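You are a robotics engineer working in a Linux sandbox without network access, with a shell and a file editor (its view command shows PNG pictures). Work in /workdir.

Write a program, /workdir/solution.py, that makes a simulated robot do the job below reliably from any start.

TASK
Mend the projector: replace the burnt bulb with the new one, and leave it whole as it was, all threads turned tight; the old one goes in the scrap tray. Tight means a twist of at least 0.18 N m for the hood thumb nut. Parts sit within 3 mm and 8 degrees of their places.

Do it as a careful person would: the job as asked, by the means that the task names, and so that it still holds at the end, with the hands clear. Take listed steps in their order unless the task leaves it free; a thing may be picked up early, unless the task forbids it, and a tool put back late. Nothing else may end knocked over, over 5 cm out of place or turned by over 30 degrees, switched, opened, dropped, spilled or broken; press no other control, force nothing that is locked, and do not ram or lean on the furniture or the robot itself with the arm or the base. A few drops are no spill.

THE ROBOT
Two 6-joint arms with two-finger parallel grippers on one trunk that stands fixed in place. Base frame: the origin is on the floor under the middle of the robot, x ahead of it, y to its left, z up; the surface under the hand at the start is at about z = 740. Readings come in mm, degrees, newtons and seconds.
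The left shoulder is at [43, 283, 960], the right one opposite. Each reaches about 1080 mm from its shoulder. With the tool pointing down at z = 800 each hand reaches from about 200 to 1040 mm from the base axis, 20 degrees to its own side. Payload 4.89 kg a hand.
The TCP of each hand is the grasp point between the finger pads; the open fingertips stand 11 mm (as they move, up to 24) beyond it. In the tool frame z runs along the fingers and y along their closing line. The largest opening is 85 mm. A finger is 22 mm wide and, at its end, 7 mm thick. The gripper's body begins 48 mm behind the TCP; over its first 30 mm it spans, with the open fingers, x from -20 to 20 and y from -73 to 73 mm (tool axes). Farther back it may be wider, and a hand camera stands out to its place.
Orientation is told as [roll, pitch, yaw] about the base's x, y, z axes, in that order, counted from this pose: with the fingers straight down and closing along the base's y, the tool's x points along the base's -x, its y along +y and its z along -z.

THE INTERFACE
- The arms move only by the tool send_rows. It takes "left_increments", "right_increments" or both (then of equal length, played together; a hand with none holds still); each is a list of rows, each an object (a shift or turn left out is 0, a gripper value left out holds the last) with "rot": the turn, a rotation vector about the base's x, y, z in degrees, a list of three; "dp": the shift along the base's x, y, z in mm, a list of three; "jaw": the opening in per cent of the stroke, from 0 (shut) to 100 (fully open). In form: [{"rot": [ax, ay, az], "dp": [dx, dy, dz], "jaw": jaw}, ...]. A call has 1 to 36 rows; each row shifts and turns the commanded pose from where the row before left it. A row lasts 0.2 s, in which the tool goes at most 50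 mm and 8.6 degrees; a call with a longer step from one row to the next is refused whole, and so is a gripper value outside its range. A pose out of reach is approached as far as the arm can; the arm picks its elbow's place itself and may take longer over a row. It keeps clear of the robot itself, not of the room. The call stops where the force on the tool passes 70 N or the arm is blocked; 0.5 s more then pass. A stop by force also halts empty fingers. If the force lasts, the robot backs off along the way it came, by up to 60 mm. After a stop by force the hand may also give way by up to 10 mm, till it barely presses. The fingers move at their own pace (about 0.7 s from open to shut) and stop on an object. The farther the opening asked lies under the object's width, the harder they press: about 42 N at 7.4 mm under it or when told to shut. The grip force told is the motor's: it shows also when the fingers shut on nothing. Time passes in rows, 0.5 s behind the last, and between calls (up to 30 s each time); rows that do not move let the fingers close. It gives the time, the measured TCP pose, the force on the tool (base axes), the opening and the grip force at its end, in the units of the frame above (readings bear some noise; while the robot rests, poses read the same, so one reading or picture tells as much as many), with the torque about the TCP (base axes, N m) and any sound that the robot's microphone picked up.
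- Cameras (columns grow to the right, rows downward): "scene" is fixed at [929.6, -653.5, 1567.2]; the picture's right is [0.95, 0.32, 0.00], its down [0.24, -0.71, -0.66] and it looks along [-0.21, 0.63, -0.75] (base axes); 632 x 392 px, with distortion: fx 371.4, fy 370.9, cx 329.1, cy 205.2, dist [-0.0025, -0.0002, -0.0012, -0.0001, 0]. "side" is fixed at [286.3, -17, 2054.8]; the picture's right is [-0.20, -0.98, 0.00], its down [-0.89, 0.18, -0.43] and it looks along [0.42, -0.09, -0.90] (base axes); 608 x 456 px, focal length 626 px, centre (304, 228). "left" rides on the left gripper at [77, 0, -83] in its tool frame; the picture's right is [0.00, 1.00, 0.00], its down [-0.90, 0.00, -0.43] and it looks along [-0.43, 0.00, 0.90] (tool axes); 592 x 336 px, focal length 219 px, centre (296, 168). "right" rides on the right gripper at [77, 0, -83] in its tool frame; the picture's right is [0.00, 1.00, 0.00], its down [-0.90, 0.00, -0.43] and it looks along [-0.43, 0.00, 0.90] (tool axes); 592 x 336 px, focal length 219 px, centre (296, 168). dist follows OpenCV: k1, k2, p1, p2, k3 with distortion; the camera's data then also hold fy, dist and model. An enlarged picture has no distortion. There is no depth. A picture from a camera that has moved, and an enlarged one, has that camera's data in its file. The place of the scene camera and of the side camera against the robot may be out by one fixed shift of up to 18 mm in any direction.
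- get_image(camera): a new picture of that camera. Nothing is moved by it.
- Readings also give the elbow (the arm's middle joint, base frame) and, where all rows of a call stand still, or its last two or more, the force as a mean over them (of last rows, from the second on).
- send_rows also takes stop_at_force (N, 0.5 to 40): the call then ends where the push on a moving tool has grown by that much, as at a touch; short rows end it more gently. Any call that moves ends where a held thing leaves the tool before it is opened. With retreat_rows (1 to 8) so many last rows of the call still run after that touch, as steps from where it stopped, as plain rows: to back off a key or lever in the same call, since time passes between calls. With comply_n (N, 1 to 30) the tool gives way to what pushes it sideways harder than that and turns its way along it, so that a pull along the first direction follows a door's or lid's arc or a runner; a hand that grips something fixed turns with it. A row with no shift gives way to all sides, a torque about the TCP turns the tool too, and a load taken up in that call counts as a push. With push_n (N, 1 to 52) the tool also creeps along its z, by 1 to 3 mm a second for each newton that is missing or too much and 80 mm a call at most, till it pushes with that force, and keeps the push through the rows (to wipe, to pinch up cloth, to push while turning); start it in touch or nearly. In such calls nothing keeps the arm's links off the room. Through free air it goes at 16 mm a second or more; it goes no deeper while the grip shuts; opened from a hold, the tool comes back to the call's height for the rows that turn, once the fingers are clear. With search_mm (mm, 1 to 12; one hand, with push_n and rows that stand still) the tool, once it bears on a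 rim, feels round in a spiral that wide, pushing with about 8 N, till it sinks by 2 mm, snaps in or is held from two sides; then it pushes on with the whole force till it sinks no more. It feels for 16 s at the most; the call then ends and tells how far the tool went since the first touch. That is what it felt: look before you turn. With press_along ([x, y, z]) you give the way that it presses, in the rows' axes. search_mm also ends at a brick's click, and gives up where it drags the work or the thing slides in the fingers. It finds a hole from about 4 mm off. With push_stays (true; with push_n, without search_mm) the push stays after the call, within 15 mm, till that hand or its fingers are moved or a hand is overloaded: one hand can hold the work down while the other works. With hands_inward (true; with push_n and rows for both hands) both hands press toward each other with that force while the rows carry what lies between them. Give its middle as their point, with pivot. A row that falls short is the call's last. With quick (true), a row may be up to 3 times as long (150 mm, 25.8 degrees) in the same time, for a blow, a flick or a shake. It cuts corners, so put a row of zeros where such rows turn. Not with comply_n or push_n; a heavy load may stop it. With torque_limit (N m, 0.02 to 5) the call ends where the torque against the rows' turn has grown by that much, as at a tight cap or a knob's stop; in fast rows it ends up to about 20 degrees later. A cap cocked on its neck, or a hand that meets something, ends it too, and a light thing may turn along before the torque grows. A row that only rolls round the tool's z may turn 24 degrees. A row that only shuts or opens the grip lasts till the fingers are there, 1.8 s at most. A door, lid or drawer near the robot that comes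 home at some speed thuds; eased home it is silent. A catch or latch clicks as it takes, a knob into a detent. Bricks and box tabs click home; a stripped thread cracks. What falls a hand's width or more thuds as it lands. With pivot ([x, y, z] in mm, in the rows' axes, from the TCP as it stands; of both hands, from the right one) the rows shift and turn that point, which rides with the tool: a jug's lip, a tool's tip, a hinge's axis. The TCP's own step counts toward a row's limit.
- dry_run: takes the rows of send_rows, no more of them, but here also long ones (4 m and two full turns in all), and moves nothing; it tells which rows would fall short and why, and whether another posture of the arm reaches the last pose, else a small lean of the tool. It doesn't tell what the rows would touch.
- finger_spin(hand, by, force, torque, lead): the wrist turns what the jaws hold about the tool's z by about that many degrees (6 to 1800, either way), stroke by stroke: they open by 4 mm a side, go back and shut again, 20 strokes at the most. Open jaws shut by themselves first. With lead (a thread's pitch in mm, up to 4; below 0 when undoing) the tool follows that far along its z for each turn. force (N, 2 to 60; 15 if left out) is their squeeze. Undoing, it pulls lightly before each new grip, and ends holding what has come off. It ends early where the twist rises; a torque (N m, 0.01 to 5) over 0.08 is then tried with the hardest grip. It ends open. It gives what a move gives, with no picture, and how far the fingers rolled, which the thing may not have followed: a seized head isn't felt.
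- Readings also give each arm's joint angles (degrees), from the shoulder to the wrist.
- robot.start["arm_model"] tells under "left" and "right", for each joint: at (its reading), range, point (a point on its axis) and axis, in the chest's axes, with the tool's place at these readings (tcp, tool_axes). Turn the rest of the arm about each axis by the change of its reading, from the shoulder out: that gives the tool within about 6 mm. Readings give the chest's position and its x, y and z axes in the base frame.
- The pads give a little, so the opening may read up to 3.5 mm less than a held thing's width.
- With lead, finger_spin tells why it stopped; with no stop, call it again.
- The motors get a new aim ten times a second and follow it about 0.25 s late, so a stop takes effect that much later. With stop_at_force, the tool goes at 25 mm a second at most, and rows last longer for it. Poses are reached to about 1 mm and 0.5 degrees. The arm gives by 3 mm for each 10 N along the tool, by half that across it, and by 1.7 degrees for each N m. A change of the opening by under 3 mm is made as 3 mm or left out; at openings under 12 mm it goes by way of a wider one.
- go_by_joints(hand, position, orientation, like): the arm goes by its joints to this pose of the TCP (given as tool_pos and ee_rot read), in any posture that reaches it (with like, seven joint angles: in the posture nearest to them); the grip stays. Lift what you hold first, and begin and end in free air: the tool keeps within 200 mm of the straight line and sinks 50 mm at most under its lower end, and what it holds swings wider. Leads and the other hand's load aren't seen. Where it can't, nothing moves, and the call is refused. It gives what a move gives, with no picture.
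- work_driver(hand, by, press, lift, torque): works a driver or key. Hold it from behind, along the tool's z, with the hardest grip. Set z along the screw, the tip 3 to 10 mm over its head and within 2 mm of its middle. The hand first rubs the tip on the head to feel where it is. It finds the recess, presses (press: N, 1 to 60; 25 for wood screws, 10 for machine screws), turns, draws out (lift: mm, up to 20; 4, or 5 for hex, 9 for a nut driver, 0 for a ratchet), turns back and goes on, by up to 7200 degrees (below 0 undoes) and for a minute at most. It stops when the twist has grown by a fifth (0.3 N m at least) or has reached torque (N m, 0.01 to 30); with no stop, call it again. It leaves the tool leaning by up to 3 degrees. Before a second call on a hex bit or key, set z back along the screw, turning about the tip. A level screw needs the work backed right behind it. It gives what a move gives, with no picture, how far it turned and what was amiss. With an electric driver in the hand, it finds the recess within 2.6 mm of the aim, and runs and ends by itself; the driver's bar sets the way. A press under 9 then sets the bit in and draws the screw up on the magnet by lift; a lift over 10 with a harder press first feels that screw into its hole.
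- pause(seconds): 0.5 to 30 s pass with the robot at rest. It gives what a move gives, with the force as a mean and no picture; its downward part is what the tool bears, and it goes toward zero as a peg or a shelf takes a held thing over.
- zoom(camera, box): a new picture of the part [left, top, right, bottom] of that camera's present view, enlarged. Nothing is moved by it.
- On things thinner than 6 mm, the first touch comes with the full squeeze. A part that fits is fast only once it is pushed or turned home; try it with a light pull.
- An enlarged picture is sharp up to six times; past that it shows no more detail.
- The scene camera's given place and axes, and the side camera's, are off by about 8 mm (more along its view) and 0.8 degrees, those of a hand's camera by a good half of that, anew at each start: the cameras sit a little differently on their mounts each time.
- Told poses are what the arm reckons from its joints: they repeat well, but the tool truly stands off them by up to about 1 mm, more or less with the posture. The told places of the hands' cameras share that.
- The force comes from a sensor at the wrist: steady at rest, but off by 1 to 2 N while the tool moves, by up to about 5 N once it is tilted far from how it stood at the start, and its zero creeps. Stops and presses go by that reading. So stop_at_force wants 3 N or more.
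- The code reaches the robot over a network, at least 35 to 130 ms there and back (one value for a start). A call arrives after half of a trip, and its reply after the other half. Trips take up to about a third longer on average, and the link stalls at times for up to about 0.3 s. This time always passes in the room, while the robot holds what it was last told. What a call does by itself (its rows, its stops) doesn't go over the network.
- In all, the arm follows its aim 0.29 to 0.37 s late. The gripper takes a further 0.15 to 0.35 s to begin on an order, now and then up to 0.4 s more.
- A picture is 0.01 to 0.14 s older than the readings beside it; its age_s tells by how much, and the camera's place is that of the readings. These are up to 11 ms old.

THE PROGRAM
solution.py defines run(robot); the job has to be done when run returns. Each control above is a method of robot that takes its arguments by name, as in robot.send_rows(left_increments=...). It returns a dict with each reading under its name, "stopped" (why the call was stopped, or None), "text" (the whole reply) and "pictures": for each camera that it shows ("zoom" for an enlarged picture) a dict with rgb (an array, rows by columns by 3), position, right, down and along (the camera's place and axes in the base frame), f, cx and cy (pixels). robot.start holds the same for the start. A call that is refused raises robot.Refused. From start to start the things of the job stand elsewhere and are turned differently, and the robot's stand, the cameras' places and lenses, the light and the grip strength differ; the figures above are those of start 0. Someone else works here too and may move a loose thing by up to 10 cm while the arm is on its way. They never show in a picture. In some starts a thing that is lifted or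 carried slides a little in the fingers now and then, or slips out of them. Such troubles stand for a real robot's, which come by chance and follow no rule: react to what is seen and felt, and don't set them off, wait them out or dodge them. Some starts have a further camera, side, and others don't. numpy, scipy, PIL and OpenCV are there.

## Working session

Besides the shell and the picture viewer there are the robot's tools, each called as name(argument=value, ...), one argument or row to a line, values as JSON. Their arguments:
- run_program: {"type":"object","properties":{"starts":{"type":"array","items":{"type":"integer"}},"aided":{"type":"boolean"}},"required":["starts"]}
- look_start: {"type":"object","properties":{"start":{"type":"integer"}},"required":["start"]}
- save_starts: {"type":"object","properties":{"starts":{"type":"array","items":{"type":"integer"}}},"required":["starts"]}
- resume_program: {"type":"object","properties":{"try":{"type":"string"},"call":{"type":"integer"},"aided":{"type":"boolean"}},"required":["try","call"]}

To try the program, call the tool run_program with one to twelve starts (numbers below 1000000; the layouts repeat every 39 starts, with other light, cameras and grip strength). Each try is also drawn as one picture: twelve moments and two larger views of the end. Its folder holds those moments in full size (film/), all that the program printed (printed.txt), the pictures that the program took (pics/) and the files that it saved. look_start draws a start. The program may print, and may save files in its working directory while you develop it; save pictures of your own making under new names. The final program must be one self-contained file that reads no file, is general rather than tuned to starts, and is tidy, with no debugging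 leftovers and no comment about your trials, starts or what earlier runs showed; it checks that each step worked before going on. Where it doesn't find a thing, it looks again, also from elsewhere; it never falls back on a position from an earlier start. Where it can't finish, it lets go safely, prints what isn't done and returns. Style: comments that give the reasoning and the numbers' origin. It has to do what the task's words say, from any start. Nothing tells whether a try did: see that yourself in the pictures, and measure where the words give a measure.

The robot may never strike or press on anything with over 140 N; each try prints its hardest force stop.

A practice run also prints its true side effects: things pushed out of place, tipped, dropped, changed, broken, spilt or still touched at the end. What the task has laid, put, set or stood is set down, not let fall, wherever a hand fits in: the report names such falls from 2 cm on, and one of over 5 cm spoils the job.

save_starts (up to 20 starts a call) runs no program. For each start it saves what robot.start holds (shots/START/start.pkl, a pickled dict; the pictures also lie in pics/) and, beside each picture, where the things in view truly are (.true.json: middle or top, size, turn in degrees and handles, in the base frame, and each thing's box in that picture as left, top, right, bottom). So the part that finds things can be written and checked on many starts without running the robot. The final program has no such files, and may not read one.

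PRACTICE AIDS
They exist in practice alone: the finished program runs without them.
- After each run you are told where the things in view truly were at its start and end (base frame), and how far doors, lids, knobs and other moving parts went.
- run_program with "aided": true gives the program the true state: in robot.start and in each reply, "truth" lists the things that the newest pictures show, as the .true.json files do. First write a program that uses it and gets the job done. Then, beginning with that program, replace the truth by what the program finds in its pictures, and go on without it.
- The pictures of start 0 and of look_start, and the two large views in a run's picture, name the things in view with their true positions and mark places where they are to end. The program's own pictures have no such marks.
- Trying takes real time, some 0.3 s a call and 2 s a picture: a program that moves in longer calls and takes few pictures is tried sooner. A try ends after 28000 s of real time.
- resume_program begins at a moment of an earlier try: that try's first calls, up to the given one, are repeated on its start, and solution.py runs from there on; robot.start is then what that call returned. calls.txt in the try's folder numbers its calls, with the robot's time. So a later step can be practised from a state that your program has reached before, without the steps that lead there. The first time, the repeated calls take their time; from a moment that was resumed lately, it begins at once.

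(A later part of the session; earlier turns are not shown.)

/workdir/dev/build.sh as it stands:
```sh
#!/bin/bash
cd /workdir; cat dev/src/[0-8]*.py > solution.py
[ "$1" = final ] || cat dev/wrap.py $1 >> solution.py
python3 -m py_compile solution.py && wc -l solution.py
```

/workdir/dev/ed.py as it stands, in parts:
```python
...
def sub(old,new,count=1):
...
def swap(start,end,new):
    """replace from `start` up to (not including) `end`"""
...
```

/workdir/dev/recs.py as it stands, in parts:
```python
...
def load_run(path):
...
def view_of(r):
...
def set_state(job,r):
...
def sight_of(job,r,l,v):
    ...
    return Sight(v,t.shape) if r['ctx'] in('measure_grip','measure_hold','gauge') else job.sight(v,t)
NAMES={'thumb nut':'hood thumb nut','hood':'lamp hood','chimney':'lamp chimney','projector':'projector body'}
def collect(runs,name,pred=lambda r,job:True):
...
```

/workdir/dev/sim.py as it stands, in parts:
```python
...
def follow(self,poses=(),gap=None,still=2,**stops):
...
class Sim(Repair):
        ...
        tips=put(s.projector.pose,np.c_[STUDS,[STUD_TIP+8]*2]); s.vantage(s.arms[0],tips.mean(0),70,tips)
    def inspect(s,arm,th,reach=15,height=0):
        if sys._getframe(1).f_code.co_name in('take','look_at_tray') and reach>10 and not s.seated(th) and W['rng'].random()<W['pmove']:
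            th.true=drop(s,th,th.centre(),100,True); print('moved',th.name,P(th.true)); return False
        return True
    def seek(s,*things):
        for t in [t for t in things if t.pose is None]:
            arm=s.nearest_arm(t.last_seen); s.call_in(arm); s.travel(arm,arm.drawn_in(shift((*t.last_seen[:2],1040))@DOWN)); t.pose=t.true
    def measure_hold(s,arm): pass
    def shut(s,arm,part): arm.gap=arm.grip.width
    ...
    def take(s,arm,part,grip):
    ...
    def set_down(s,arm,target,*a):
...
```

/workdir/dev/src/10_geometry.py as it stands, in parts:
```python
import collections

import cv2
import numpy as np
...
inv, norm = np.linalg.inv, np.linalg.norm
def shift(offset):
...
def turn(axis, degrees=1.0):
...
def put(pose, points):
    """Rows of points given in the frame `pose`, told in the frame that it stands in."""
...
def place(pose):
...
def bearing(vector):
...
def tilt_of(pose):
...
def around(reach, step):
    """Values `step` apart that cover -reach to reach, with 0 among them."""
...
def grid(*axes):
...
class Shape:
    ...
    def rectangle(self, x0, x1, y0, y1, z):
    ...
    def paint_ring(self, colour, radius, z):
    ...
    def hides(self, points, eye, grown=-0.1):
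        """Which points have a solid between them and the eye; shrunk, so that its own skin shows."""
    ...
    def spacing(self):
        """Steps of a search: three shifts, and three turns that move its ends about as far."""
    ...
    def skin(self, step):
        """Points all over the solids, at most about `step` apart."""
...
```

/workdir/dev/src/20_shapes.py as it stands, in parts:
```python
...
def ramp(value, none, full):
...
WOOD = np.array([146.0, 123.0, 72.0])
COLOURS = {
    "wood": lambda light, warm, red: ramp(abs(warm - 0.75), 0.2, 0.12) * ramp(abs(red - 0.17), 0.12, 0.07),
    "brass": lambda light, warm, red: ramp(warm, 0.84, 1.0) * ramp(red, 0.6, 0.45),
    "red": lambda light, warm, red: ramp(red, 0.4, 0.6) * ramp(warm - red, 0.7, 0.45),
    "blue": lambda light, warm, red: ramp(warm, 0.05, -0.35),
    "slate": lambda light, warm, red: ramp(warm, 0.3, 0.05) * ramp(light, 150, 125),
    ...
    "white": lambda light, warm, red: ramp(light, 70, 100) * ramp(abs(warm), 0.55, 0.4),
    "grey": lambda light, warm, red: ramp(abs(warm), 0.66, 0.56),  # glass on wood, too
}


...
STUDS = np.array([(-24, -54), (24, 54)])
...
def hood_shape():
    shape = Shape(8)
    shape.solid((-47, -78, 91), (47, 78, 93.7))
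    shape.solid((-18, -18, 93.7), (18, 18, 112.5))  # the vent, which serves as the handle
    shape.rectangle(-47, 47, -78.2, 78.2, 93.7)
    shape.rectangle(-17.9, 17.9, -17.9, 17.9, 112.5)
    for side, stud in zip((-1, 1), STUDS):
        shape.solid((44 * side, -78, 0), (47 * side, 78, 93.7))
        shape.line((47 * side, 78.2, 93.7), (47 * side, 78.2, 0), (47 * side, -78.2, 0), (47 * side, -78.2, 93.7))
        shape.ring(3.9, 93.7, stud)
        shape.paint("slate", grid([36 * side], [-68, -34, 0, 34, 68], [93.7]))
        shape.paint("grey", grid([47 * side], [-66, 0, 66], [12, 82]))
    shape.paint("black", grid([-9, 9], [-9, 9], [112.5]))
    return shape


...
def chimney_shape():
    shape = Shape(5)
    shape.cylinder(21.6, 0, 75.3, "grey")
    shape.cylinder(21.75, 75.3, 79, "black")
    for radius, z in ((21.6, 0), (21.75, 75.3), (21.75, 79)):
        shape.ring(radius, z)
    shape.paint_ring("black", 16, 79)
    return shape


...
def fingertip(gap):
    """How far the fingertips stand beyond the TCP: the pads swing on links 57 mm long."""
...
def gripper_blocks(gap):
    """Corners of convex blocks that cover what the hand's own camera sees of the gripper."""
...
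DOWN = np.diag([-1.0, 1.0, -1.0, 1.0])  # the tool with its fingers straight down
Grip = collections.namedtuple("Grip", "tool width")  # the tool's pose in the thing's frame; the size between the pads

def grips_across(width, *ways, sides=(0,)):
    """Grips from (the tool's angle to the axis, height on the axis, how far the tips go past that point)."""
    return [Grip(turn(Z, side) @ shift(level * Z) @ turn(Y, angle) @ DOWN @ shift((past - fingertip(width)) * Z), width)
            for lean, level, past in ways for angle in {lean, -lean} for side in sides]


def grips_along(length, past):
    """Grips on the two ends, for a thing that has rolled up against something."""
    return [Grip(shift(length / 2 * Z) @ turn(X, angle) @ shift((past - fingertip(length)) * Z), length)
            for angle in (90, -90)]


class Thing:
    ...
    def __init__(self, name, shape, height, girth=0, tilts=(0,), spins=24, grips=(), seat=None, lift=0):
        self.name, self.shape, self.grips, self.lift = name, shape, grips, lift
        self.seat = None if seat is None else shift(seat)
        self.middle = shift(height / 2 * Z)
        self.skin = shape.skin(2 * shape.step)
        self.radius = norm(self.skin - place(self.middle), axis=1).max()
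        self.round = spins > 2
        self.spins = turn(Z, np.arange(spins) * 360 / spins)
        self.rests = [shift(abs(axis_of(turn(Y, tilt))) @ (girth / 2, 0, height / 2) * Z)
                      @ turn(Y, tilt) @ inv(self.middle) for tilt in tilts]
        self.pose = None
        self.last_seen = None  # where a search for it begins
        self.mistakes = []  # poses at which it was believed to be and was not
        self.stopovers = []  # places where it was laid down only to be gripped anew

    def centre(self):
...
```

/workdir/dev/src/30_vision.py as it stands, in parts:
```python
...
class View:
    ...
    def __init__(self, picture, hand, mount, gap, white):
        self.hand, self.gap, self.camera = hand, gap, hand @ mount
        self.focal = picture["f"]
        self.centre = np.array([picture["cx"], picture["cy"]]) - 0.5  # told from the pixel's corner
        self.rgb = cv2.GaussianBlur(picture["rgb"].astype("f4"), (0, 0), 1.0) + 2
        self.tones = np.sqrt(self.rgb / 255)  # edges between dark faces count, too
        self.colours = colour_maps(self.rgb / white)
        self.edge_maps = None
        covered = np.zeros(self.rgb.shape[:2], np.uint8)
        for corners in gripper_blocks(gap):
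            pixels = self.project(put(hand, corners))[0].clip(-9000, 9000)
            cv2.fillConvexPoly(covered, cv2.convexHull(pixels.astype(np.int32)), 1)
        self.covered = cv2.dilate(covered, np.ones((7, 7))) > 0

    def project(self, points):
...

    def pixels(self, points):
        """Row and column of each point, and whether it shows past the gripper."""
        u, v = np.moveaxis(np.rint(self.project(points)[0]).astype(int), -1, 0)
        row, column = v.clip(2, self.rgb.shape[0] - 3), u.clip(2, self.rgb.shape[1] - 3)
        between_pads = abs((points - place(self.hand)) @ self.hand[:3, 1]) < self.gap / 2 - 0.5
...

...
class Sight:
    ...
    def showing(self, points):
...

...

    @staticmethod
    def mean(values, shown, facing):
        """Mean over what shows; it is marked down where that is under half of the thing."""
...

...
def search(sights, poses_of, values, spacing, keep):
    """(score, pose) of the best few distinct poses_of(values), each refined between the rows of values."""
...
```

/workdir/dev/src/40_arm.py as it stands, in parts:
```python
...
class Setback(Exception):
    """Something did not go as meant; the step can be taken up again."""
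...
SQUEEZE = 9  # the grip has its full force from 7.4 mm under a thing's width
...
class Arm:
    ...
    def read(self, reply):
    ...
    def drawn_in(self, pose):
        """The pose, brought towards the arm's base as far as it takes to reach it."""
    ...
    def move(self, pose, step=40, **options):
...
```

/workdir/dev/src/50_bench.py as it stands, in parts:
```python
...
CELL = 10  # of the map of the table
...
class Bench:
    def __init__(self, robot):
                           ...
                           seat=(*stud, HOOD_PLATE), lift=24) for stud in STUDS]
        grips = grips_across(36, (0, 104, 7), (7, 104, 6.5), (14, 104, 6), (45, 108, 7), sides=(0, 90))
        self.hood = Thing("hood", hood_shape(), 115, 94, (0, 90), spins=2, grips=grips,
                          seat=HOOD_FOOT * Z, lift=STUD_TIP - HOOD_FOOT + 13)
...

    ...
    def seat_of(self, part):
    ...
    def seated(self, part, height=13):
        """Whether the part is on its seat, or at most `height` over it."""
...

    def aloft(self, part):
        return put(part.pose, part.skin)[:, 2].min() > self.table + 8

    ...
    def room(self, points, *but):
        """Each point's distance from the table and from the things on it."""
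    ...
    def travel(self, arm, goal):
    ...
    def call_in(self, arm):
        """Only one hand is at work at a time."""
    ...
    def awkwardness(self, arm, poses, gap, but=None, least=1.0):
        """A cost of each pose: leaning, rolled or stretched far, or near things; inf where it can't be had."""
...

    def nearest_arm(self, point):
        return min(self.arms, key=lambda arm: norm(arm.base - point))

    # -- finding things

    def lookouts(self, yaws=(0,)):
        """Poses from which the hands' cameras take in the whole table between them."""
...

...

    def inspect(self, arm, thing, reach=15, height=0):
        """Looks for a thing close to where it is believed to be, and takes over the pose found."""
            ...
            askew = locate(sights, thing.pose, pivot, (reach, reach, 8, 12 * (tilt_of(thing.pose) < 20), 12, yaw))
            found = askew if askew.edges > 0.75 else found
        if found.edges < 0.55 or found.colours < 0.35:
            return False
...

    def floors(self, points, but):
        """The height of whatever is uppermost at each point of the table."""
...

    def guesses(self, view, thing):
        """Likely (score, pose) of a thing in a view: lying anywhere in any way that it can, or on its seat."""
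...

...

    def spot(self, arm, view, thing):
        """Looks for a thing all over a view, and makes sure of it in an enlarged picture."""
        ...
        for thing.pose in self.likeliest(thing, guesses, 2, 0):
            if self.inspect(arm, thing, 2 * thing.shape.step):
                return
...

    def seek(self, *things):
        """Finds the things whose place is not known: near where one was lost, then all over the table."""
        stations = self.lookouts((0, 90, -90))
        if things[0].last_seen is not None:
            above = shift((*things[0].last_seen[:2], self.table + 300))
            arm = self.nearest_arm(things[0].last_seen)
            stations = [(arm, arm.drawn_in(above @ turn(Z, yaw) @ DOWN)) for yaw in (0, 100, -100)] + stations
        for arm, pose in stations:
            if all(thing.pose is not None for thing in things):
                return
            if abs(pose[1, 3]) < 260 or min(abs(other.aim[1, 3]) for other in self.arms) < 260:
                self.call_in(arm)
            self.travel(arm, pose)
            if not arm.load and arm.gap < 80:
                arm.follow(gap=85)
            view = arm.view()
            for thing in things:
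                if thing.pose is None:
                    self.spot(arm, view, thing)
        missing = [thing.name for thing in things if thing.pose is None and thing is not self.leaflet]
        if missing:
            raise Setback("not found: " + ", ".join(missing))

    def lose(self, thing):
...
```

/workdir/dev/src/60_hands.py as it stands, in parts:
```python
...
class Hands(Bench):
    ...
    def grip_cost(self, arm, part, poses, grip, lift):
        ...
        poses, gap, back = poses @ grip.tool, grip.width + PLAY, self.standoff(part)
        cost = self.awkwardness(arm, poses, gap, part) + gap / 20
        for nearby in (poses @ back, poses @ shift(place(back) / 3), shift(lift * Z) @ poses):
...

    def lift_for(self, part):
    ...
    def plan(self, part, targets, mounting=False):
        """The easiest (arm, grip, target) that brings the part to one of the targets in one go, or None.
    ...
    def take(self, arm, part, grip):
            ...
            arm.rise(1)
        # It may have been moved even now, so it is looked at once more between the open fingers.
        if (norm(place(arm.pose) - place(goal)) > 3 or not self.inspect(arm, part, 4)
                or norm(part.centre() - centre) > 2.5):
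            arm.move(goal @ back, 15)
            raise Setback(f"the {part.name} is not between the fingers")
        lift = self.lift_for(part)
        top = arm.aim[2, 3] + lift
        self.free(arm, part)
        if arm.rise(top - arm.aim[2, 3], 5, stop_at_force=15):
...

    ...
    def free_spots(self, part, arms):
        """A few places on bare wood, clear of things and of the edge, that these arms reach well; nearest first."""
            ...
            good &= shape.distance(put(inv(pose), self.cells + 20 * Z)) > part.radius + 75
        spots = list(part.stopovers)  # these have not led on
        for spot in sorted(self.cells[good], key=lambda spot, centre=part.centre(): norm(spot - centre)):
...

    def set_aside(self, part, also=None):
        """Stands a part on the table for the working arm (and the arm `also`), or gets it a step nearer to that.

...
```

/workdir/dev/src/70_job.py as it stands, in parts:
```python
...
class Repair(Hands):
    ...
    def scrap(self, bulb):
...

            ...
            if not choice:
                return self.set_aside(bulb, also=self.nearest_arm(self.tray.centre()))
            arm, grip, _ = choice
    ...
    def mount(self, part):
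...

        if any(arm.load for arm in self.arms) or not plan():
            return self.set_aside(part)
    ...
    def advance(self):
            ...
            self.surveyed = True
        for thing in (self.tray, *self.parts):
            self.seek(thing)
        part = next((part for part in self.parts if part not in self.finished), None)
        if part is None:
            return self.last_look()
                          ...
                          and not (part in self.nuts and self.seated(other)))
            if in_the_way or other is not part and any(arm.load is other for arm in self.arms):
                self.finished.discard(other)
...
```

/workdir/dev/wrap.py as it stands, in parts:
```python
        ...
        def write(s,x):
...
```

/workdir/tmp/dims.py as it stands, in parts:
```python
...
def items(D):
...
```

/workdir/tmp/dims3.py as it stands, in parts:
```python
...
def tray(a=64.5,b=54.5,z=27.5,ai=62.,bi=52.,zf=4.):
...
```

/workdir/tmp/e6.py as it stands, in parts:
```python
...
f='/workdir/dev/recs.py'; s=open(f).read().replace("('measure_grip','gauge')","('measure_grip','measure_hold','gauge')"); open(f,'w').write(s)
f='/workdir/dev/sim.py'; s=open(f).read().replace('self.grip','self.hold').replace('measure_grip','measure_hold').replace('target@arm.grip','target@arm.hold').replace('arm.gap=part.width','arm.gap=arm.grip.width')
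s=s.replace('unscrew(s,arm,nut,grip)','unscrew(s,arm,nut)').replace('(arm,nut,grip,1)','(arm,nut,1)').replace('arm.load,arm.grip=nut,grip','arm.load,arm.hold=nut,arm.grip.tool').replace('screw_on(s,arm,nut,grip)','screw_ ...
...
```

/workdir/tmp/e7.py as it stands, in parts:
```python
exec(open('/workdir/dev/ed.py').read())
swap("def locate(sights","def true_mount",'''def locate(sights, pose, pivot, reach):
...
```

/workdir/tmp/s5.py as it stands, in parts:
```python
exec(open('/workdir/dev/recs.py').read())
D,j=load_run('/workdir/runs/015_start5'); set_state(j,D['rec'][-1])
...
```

View /workdir/tmp/show.png

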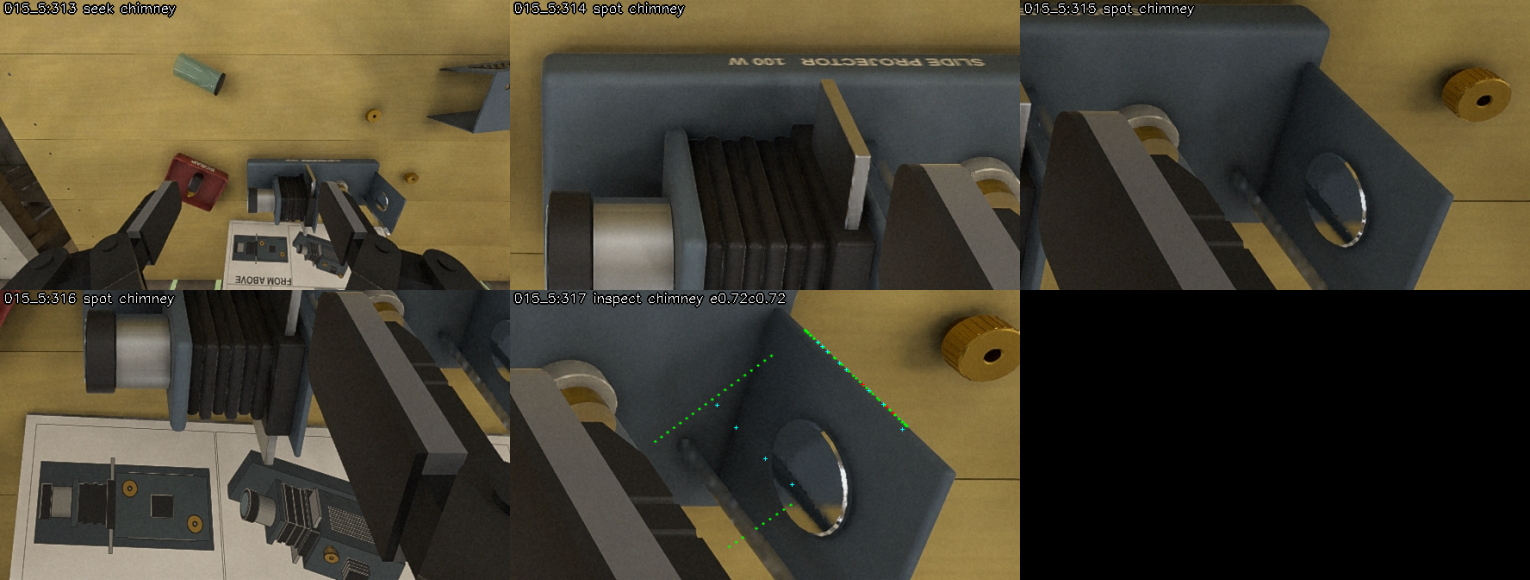

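```bash
cd /workdir; cat > tmp/c1.py <<'E'
exec(open('/workdir/dev/recs.py').read())
out={}
for p in sorted(glob.glob('/workdir/runs/015_*')):
    D,j=load_run(p)
    for r in D['rec']:
        if not r['loc'] or r['thing'] not in('chimney','projector') or r['ctx']=='gauge': continue
        l=r['loc'][0]
        if l['found'][1]<.75: continue
        set_state(j,r); v=view_of(r); s=sight_of(j,r,l,v); pose=l['found'][0]; S=s.shape.spots; S=S[S[:,3]==list(COLOURS).index('grey' if r['thing']=='chimney' else 'slate'),:3]
        a,b,sh=s.showing(put(pose,S)); sh&=~s.shape.hides(S,put(inv(pose),s.eye)); c=(v.rgb/r['white'])[a[sh],b[sh]]; L=np.log(c)
        out.setdefault((r['thing'],'seat' if pose[2,3]>765 else 'table'),[]).append(np.c_[c.mean(1),L[:,0]-L[:,2],L[:,0]-L[:,1],L[:,1]-(.65*L[:,0]+.35*L[:,2])])
for k,v in out.items(): print(k); print(np.percentile(np.vstack(v),[5,25,50,75,95],axis=0).T)
L=np.log(WOOD); print(L[1]-.65*L[0]-.35*L[2])
E
python3 tmp/c1.py; dev/lg 015_start17 330 395 a | grep -v 'seek' | cut -c1-150 | tail -42
```

```text
('projector', 'table')
[[56.68 66.63 76.59 85.25 99.23]
 [-0.17 -0.14 -0.12 -0.09 -0.04]
 [-0.09 -0.08 -0.07 -0.06 -0.04]
 [ 0.01  0.02  0.03  0.04  0.05]]
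('chimney', 'seat')
[[ 75.74  84.65  93.89 104.8  118.06]
 [ -0.13  -0.09  -0.04   0.01   0.18]
 [ -0.13  -0.12  -0.11  -0.08  -0.02]
 [  0.05   0.08   0.09   0.1    0.12]]
('chimney', 'table')
[[ 94.19 104.62 116.58 129.73 142.93]
 [  0.33   0.42   0.5    0.56   0.62]
 [  0.     0.03   0.07   0.1    0.12]
 [  0.08   0.1    0.11   0.11   0.13]]
0.07600690960637912
## 336 Setback: the hood slipped out of the fingers.
 337 . 165 l 5 [877.5 101.2 1040.1] [-0.4 -7.3 -0.2] F [0.9 -0.5 -1.1] Tz 0.0 g 25.2 
 339 . 166 l 3 [852.2 112.6 1039.8] [0. 0.2 0.3] F [0.6 -0.7 -0.8] Tz -0.02 g 25.2 
 341 . 167 l 3 [852.2 112.5 1040.] [0. 0.2 0.3] F [0.8 -0.6 -0.8] Tz 0.0 g 85.2 
 341 locate 171 [16. 16. 0. 0. 0. 8.5] -> [-0.4 0.3 0. 0. 0. -0.1] e0.79 c1.00
 341 < inspect hood True [879.8 101. 773.4] tilt0 b-0 err [-1.2 -1. -0.1] truetilt 0
 341 < spot hood None [879.8 101. 773.4] tilt0 b-0 err [-1.2 -1. -0.1] truetilt 0 cpu8.8
 341 > set_aside hood
 341 <plan hood left grip7 -> [660. 400. 740.1] tilt0 b103
 341 > take left hood grip7w36
 354 . 172 l 14 [871.1 117.1 1040.2] [0. -6.9 -90.4] F [1.1 -1.1 -0.8] Tz -0.01 g 85.2 
 355 . 173 l 4 [879.5 113.3 976.9] [0. -6.9 -90.4] F [1. -0.3 -1.2] Tz -0.04 g 85.2 
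 357 . 174 l 3 [879.5 113.3 976.9] [0. -6.9 -90.4] F [1.1 -0.2 -1.2] Tz -0.03 g 46.4 
 357 locate 175 [15. 15. 0. 0. 0. 8.] -> [0.9 0.2 0. 0. 0. 0.] e0.80 c1.00
 357 < inspect hood True [880.5 101.6 773.4] tilt0 b-0 err [-0.5 -0.4 -0.1] truetilt 0
 359 . 176 l 1 [880.2 113.5 976.8] [0. -6.9 -90.4] F [0.5 -0.5 -1.6] Tz -0.03 g 46.4 
 363 . 177 l 19 {'stop_at_force': 5} [880.2 103.6 893.1] [0. -6.9 -90.4] F [0.5 -0.1 -0.6] Tz -0.01 g 46.4 
 363 locate 178 [4. 4. 0. 0. 0. 2.1] -> [-1.2 0.4 0. 0. 0. -0.2] e0.67 c1.00
 363 < inspect hood True [880.1 100.4 773.4] tilt0 b-0 err [-0.9 -1.6 -0.1] truetilt 0
 366 . 179 l 3 [880.1 103.7 893.2] [0. -6.9 -89.9] F [0.3 -0.4 -0.9] Tz -0.05 g 32.0 
 368 . 180 l 3 [880.7 104. 893.4] [0.1 -7.1 -90.2] F [0.2 -0.8 -0.4] Tz -0.01 g 46.4 
 371 . 181 l 9 [880.8 114.3 976.5] [0.1 -7.1 -90.2] F [-0.3 -1.1 -0.9] Tz -0.01 g 46.4 
## 371 Setback: the fingers did not close on the hood.
 371 > set_aside hood
 371 <plan hood left grip7 -> [660. 400. 740.1] tilt0 b-77
 371 > take left hood grip7w36
 376 . 182 l 24 [880.8 112.5 976.9] [0.1 7. 89.8] F [0.4 -1.2 -1.3] Tz -0.03 g 46.4 
 378 . 183 l 3 [880.9 112.5 976.9] [0.1 7. 89.8] F [0.2 -0.7 -1.3] Tz -0.02 g 46.4 
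 378 locate 184 [15. 15. 0. 0. 0. 8.] -> [0.6 -0.1 0. 0. 0. -0.1] e0.90 c1.00
 378 < inspect hood True [880.2 101. 773.4] tilt0 b-0 err [0.2 -1. -0.1] truetilt 0
 379 . 185 l 1 [880.9 112.5 976.9] [0.1 7. 89.8] F [0.1 -0.6 -1.6] Tz -0.02 g 46.4 
 384 . 186 l 19 {'stop_at_force': 5} [880. 102.3 893.4] [0.1 7. 89.8] F [0. -0.3 -0.2] Tz 0.0 g 46.4 
 384 locate 187 [4. 4. 0. 0. 0. 2.1] -> [0.2 0.1 0. 0. 0. -0.2] e0.75 c1.00
 384 < inspect hood True [880. 101.2 773.4] tilt0 b-1 err [0. -0.8 -0.1] truetilt 0
 387 . 188 l 3 [880. 102.3 893.5] [0.1 7. 89.8] F [0.3 -0.4 0.2] Tz -0.01 g 32.0 
 389 . 189 l 3 [880.1 102.4 893.5] [0.1 7. 89.8] F [1.3 -0.2 -0.3] Tz -0.03 g 46.4 
 392 . 190 l 9 [880.2 113.1 976.3] [0.1 7. 89.8] F [0.5 -0.7 -0.9] Tz -0.03 g 46.4 
## 392 Setback: the fingers did not close on the hood.
 392 > set_aside hood
 392 <plan hood left grip7 -> [660. 400. 740.1] tilt0 b13
 392 > take left hood grip7w36
 395 . 191 l 15 [867.2 101.6 976.5] [0. -7.1 -0.9] F [1.7 -0.4 -1.1] Tz -0.02 g 46.4 
```

```bash
cd /workdir; cat > tmp/e8.py <<'E'
exec(open('/workdir/dev/ed.py').read())
sub("import collections\n","import collections\nimport copy\n")
sub('''  # glass on wood, too
''','''  # glass on wood, too
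    "glass": lambda light, warm, red: ramp(red - 0.29 * warm, -0.04, -0.07),  # greener than wood or slate
''')
sub('''    shape.paint_ring("black", 16, 79)
''','''    for colour, radius, z in (("glass", 21.6, 15), ("glass", 21.6, 58), ("black", 16, 79)):
        shape.paint_ring(colour, radius, z)
''')
swap("def grips_across","def grips_along",'''def grips_across(width, *ways, side=0):
    """Grips from (the tool's angle to the axis, height on the axis, how far the tips go past that point)."""
    return [Grip(turn(Z, side) @ shift(level * Z) @ turn(Y, angle) @ DOWN @ shift((past - fingertip(width)) * Z), width)
            for lean, level, past in ways for angle in {lean, -lean}]


''')
sub('''        grips = grips_across(36, (0, 104, 7), (7, 104, 6.5), (14, 104, 6), (45, 108, 7), sides=(0, 90))
''','''        ways = (0, 104, 7), (7, 104, 6.5), (14, 104, 6), (45, 108, 7)
        grips = grips_across(36, *ways) + grips_across(33, *ways, side=90)
''')
sub("self.awkwardness(arm, poses, gap, part) + gap / 20","self.awkwardness(arm, poses, gap, part) + abs(grip.width - part.grips[0].width) / 10")
sub('''        for corners in gripper_blocks(gap):
            pixels = self.project(put(hand, corners))[0].clip(-9000, 9000)
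            cv2.fillConvexPoly(covered, cv2.convexHull(pixels.astype(np.int32)), 1)
''','''        for corners in gripper_blocks(gap):
            self.fill(covered, put(hand, corners), 1)
''')
sub('''    def pixels(self, points):
''','''    def fill(self, mask, corners, value):
        pixels = self.project(corners)[0].clip(-9000, 9000)
        cv2.fillConvexPoly(mask, cv2.convexHull(pixels.astype(np.int32)), value)

    def pixels(self, points):
''')
swap("    def guesses(self, view, thing):","    @staticmethod\n    def likeliest",'''    def unexplained(self, view, thing):
        """The view with its colours marked down where known things account for them.

        A large thing may have the sought one lying on it, so it is marked down less than a small one.
        """
        weight, view = np.ones(view.covered.shape, "f4"), copy.copy(view)
        for other in self.things:
            for middle, half, _ in other.shape.solids * (other.pose is not None and other is not thing):
                view.fill(weight, put(other.pose, middle + half * grid(*[(-1, 1)] * 3)), 0.2 if other.small else 0.6)
        view.colours = view.colours * weight
        return view

    def guesses(self, view, thing):
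        """Likely (score, pose) of a thing in a view: lying anywhere in any way that it can, or on its seat."""
        sight, step = self.sight(self.unexplained(view, thing), thing), thing.shape.step
        within = np.arange(-CELL / 2, CELL / 2, CELL / max(1, round(CELL / step)))
        points = np.vstack(self.cells[self.inland > 0.3 * thing.radius][:, None] + grid(within, within, [0]))
        if thing.small:
            points[:, 2] = self.floors(points, thing)
        from_anything = cv2.distanceTransform((view.colours[0] > 0.5).astype(np.uint8), cv2.DIST_L2, 3)
        results = []
        for rest in thing.rests:
            middles = points + place(rest @ thing.middle)
            row, column, shown = view.pixels(middles)
            shown &= from_anything[row, column] * view.project(middles)[1] / view.focal < min(0.6 * thing.radius, 20)
            shown[shown] = sight.showing(middles[shown])[2] & (self.room(middles[shown], thing) > 6)
            turning = 0 if thing.round and abs(rest[2, 2]) > 0.9 else thing.shape.spacing()[5]
            yaws = np.arange(0, 360, turning or 360)
            values = np.c_[np.repeat(points[shown], len(yaws), 0), np.tile(yaws, shown.sum())]
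            if len(values):
                results += search([sight], lambda by: shift(by[:, :3]) @ turn(Z, by[:, 3]) @ rest,
                                  values, np.array([step, step, 0, turning]), 3)
        core = 0.8 * thing.shape.skin(5) + 0.2 * place(thing.middle)  # it can't lie inside something else
        results = [(score, pose) for score, pose in results if self.room(put(pose, core), thing).min() > 0]
        if thing.seat is not None and thing.last_seen is not None:
            results += search([self.sight(view, thing)], lambda by: shift(by) @ self.seat_of(thing),
                              grid([0], [0], range(0, 13, 3)), np.ones(3), 1)
        return results

''')
sub('''        self.round = spins > 2
''','''        self.small, self.round = self.radius < 60, spins > 2  # a small thing can come to rest on another
''')
sub("    def inspect(self, arm, thing, reach=15, height=0):","    def inspect(self, arm, thing, reach=15, height=0, sure=0.0):")
sub("        if found.edges < 0.55 or found.colours < 0.35:","        if found.edges < max(sure, 0.55) or found.colours < 0.35:")
sub("            found = askew if askew.edges > 0.75 else found","            found = askew if askew.edges > max(0.75, found.edges + 0.2) else found")
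sub("    def spot(self, arm, view, thing):","    def spot(self, arm, view, thing, sure):")
sub("self.inspect(arm, thing, 2 * thing.shape.step):","self.inspect(arm, thing, 2 * thing.shape.step, sure=sure):")
swap("    def seek(self","        missing = [",'''    def seek(self, *things):
        """Finds the things whose place is not known: near where one was lost, then all over the table."""
        stations = self.lookouts((0, 90, -90))
        if things[0].last_seen is not None:
            above = shift((*things[0].last_seen[:2], self.table + 300))
            arm = self.arm_for(things[0].last_seen)
            nearby = [(arm, arm.drawn_in(above @ turn(Z, yaw) @ DOWN)) for yaw in (0, 100, -100, 50, -50)]
            stations = nearby[:3] + stations + nearby[3:]
        for count, (arm, pose) in enumerate(stations):
            if all(thing.pose is not None for thing in things):
                return
            if abs(pose[1, 3]) < 260 or min(abs(other.aim[1, 3]) for other in self.arms) < 260:
                self.call_in(arm)
            self.travel(arm, pose)
            if not arm.load and arm.gap < 80:
                arm.follow(gap=85)
            view = arm.view()
            for thing in things:
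                if thing.pose is None:  # at first only a very good likeness will do
                    self.spot(arm, view, thing, (0.8 if thing.small else 0.65) - 0.04 * count)
''')
swap("    def nearest_arm(self","    # -- finding things",'''    def arm_for(self, point):
        """The working arm, unless the point is over 850 mm from its base and the other is nearer."""
        return min(self.arms, key=lambda arm: max(850, norm((arm.base - point)[:2])))

''')
swap("        # It may have been moved even now","        lift = self.lift_for(part)",'''        # It may have been moved even now, so it is looked at once more between the open fingers.
        seen = self.inspect(arm, part, 4)
        if not seen or norm(part.centre() - centre) > 2.5 or norm(place(arm.pose) - place(goal)) > 3:
            arm.move(goal @ back, 15)
            if seen or self.inspect(arm, part):
                raise Setback(f"the {part.name} is not between the fingers")
            raise self.lose(part)
''')
swap("    def set_aside(self",None,'''    def plan_aside(self, part, arms):
        """A plan to stand a part on the table for these arms, or to get it a step nearer to that.

        A grip at 45 degrees to the axis allows a quarter turn.  What cannot be stood up at once is laid
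        with its top towards the working arm, from where it can be; or at least brought closer.
        """
        spots = self.free_spots(part, arms)
        for rest in sorted(part.rests, key=tilt_of):
            spread = 30 if abs(rest[2, 2]) < 0.5 else 0 if part.round else 90
            for spot in spots:
                yaws = around(spread, 15) + bearing(self.arms[0].base - spot)
                choice = self.plan(part, shift(spot) @ turn(Z, yaws) @ rest)
                if choice:
                    return choice
        return None

    def set_aside(self, part, *also):
        """Gets a part ready for the working arm, and the arms `also`; or first clears away what hems it in."""
        neighbours = [other for other in self.parts if other is not part and not self.seated(other)
                      and other.pose is not None and norm(other.centre() - part.centre()) < other.radius + 80]
        for thing in [part] + neighbours * (not self.held(part)):
            choice = self.plan_aside(thing, {self.arms[0], *also})
            if choice:
                arm, grip, target = choice
                self.take(arm, thing, grip)
                if also or tilt_of(target) > 45:
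                    thing.stopovers.append(place(target @ thing.middle)[:2])
                return self.set_down(arm, target)
        if not self.held(part):
            self.lose(part)  # it may have been mistaken for something else
        raise Setback(f"no hand can get at the {part.name}")
''')
swap("        spots = list(part.stopovers)","    def plan_aside",'''        spots = []
        for spot in self.cells[good][np.argsort(norm(self.cells[good] - part.centre(), axis=1))]:
            if len(spots) < 6 and all(norm(spot[:2] - other[:2]) > 70 for other in spots + part.stopovers):
                spots.append(spot)
        return spots

''')
sub('''    def aloft(self, part):''','''    def held(self, part):
        return any(arm.load is part for arm in self.arms)

    def aloft(self, part):''')
sub("other is not part and any(arm.load is other for arm in self.arms)","other is not part and self.held(other)")
sub("if any(arm.load for arm in self.arms) or not plan()","if self.held(part) or not plan()")
sub("self.set_aside(bulb, also=self.nearest_arm(self.tray.centre()))","self.set_aside(bulb, self.arm_for(self.tray.centre()))")
sub("self.nearest_arm(self.tray.centre())","self.arm_for(self.tray.centre())")
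sub('''        for thing in (self.tray, *self.parts):
            self.seek(thing)
''','''        for thing in (self.tray, *self.parts):
            if thing.pose is None:
                self.seek(thing)
''')
f='/workdir/dev/sim.py'; s=open(f).read().replace('nearest_arm','arm_for').replace("    def measure_hold","    def lose(s,t):\n        if not getattr(t,'moved',0): t.true=t.pose\n        t.moved=0; return super().lose(t)\n    def measure_hold").replace("print('moved'","th.moved=1; print('moved'").replace("def inspect(s,arm,th,reach=15,height=0)","def inspect(s,arm,th,reach=15,height=0,sure=0)").replace("and not s.seated(th) and","and not s.seated(th) and not (th is s.tray and s.old_bulb in s.finished) and"); open(f,'w').write(s)
E
python3 tmp/e8.py; dev/build.sh; cat > dev/gtest.py <<'E'
"""guesses on recorded seek views"""
exec(open('/workdir/dev/recs.py').read())
import multiprocessing as mp
def one(p):
    D,j=load_run(p); out=[]
    for r in D['rec']:
        if r['ctx']!='seek' or r['no']<int(sys.argv[2]) or len(out)>=int(sys.argv[3]): continue
        set_state(j,r); v=view_of(r)
        for t in j.things:
            if t.pose is not None: continue
            c=[x for x in r['truth'] if x['name']==NAMES.get(t.name,t.name) and 'centre' in x and all(o.pose is None or norm(o.centre()-x['centre'])>8 for o in j.things if o.name==t.name)]
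            if not c or t not in j.parts or j.projector.pose is None: continue
            t.last_seen=place(r['hand']); t0=time.process_time(); g=sorted(j.guesses(v,t),key=lambda x:-x[0])[:5]
            out.append(f"{p.split('/')[-1].replace('start','')}:{r['no']} {t.name} t{c[0]['tilt']} "+' '.join(f"{s:.2f}/{norm(place(q@t.middle)-c[0]['centre']):.0f}/t{tilt_of(q):.0f}" for s,q in g)+f' {time.process_time()-t0:.0f}s')
    return out
print('\n'.join(sum(mp.Pool(2).map(one,sorted(glob.glob('/workdir/runs/'+sys.argv[1])),1),[])))
E
OMP_NUM_THREADS=1 python3 dev/gtest.py '01[35]_*' 60 2
```

```text
1752 solution.py
013_0:223 burnt bulb t0 1.47/832/t90 1.46/3/t0 1.32/814/t90 1.30/814/t90 1.03/238/t0 3s
013_0:260 burnt bulb t90 1.43/869/t90 1.42/1/t90 1.35/870/t90 1.24/23/t0 1.22/22/t0 3s
013_1:226 burnt bulb t90 1.56/589/t90 1.53/580/t90 1.46/1/t90 1.22/22/t0 1.18/23/t0 3s
013_1:441 thumb nut t0 1.57/1/t0 1.54/2/t180 1.32/5/t90 1.32/4/t90 1.31/5/t90 3s
013_10:227 burnt bulb t90 1.43/901/t90 1.42/3/t90 1.42/914/t90 1.25/23/t0 1.04/21/t0 2s
013_10:238 burnt bulb t90 1.25/907/t0 1.24/856/t0 1.22/882/t0 1.07/880/t90 1.07/876/t90 2s
013_11:171 hood t0 1.58/2/t0 4s
013_11:176 hood t0 1.60/1/t0 1.08/424/t90 1.04/413/t90 0.99/414/t90 0.93/542/t0 4s
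013_13:227 burnt bulb t90 1.40/1/t90 1.36/852/t90 1.33/901/t90 1.24/23/t0 1.23/22/t0 3s
013_17:241 burnt bulb t90 1.49/1/t90 1.29/31/t0 1.16/583/t90 1.12/24/t0 1.10/589/t90 2s
013_17:274 burnt bulb t90 1.53/2/t90 1.35/32/t0 1.21/23/t0 1.13/533/t0 1.08/548/t90 2s
013_2:250 new bulb t90 1.33/2/t90 1.32/2/t90 1.01/2/t90 0.85/649/t0 0.83/25/t0 3s
013_3:235 burnt bulb t90 1.38/2/t90 1.38/728/t90 1.37/828/t90 1.29/21/t0 1.26/23/t0 2s
013_4:261 new bulb t90 1.32/2/t90 1.03/6/t90 1.01/6/t90 0.89/32/t0 0.77/548/t0 3s
013_6:227 burnt bulb t90 1.41/3/t90 1.41/3/t90 1.30/21/t0 1.29/994/t90 1.24/22/t0 2s
013_7:98 thumb nut t180 1.64/1/t0 1.60/1/t180 1.27/5/t90 1.26/5/t90 1.24/4/t90 3s
013_9:251 burnt bulb t90 1.44/2/t90 1.34/543/t90 1.29/29/t0 1.29/549/t90 1.28/23/t0 2s
015_10:331 chimney t0 1.41/1/t0 1.16/1/t180 0.86/507/t0 0.84/261/t0 0.84/485/t90 4s
015_13:248 new bulb t90 1.32/2/t90 1.04/5/t90 1.03/10/t90 0.87/372/t0 0.84/452/t0 3s
015_14:370 hood t0 1.61/1/t0 1.61/1/t0 1.59/1/t0 1.56/15/t90 1.55/15/t90 4s
015_17:168 hood t0 1.54/3/t0 3s
015_5:313 chimney t90 1.47/3/t90 1.08/468/t90 1.07/468/t90 0.99/21/t180 0.96/463/t0 3s
015_7:152 thumb nut t0 1.47/1/t0 1.45/2/t180 1.28/5/t90 1.27/4/t90 1.27/5/t90 3s
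015_8:422 thumb nut t0 1.55/1/t0 1.52/1/t180 1.30/5/t90 1.29/8/t90 1.29/4/t90 3s
```

```bash
cd /workdir; cat > dev/drop.py <<'E'
def hook(S,L):
    """my own test of the recovery: the fingers are opened at random moments of a carry"""
    f=Arm.follow; st={}
    def follow(self,poses=(),gap=None,still=2,**k):
        rng=st.setdefault('rng',np.random.default_rng(int(abs(self.pose[:3,3].sum()*1000))+SEED))
        if self.load and len(poses)>2 and st.get('n',0)<4:
            for i,p in enumerate(poses[:-1]):
                th=self.load; old=th.pose; th.pose=p@inv(self.hold); low=put(th.pose,th.skin)[:,2].min(); ok=low>752 and not S['job'].seated(th,16); th.pose=old
                if ok and rng.random()<RATE.get(th.name,.03):
                    f(self,poses[:i+1],None,0,**k); st['n']=st.get('n',0)+1; print(f'DROP {th.name} {th.centre().round()}')
                    f(self,(),self.grip.width+3,0); f(self,(),self.grip.width-SQUEEZE); return f(self,poses[i+1:],None,still,**k)
        return f(self,poses,gap,still,**k)
    Arm.follow=follow
SEED=0
RATE={'thumb nut':.012,'hood':.012,'chimney':.02}
E
cat > tmp/e9.py <<'E'
exec(open('/workdir/dev/ed.py').read())
sub('''    shape.rectangle(-17.9, 17.9, -17.9, 17.9, 112.5)
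    for side, stud in zip((-1, 1), STUDS):
''','''    for side, stud in zip((-1, 1), STUDS):
        shape.rectangle(-17.9, 17.9, -17.9, 17.9, 112.5)  # the vent tells which way up it is, so it counts twice
''')
E
python3 tmp/e9.py; dev/build.sh dev/drop.py
```

```text
1767 solution.py
```

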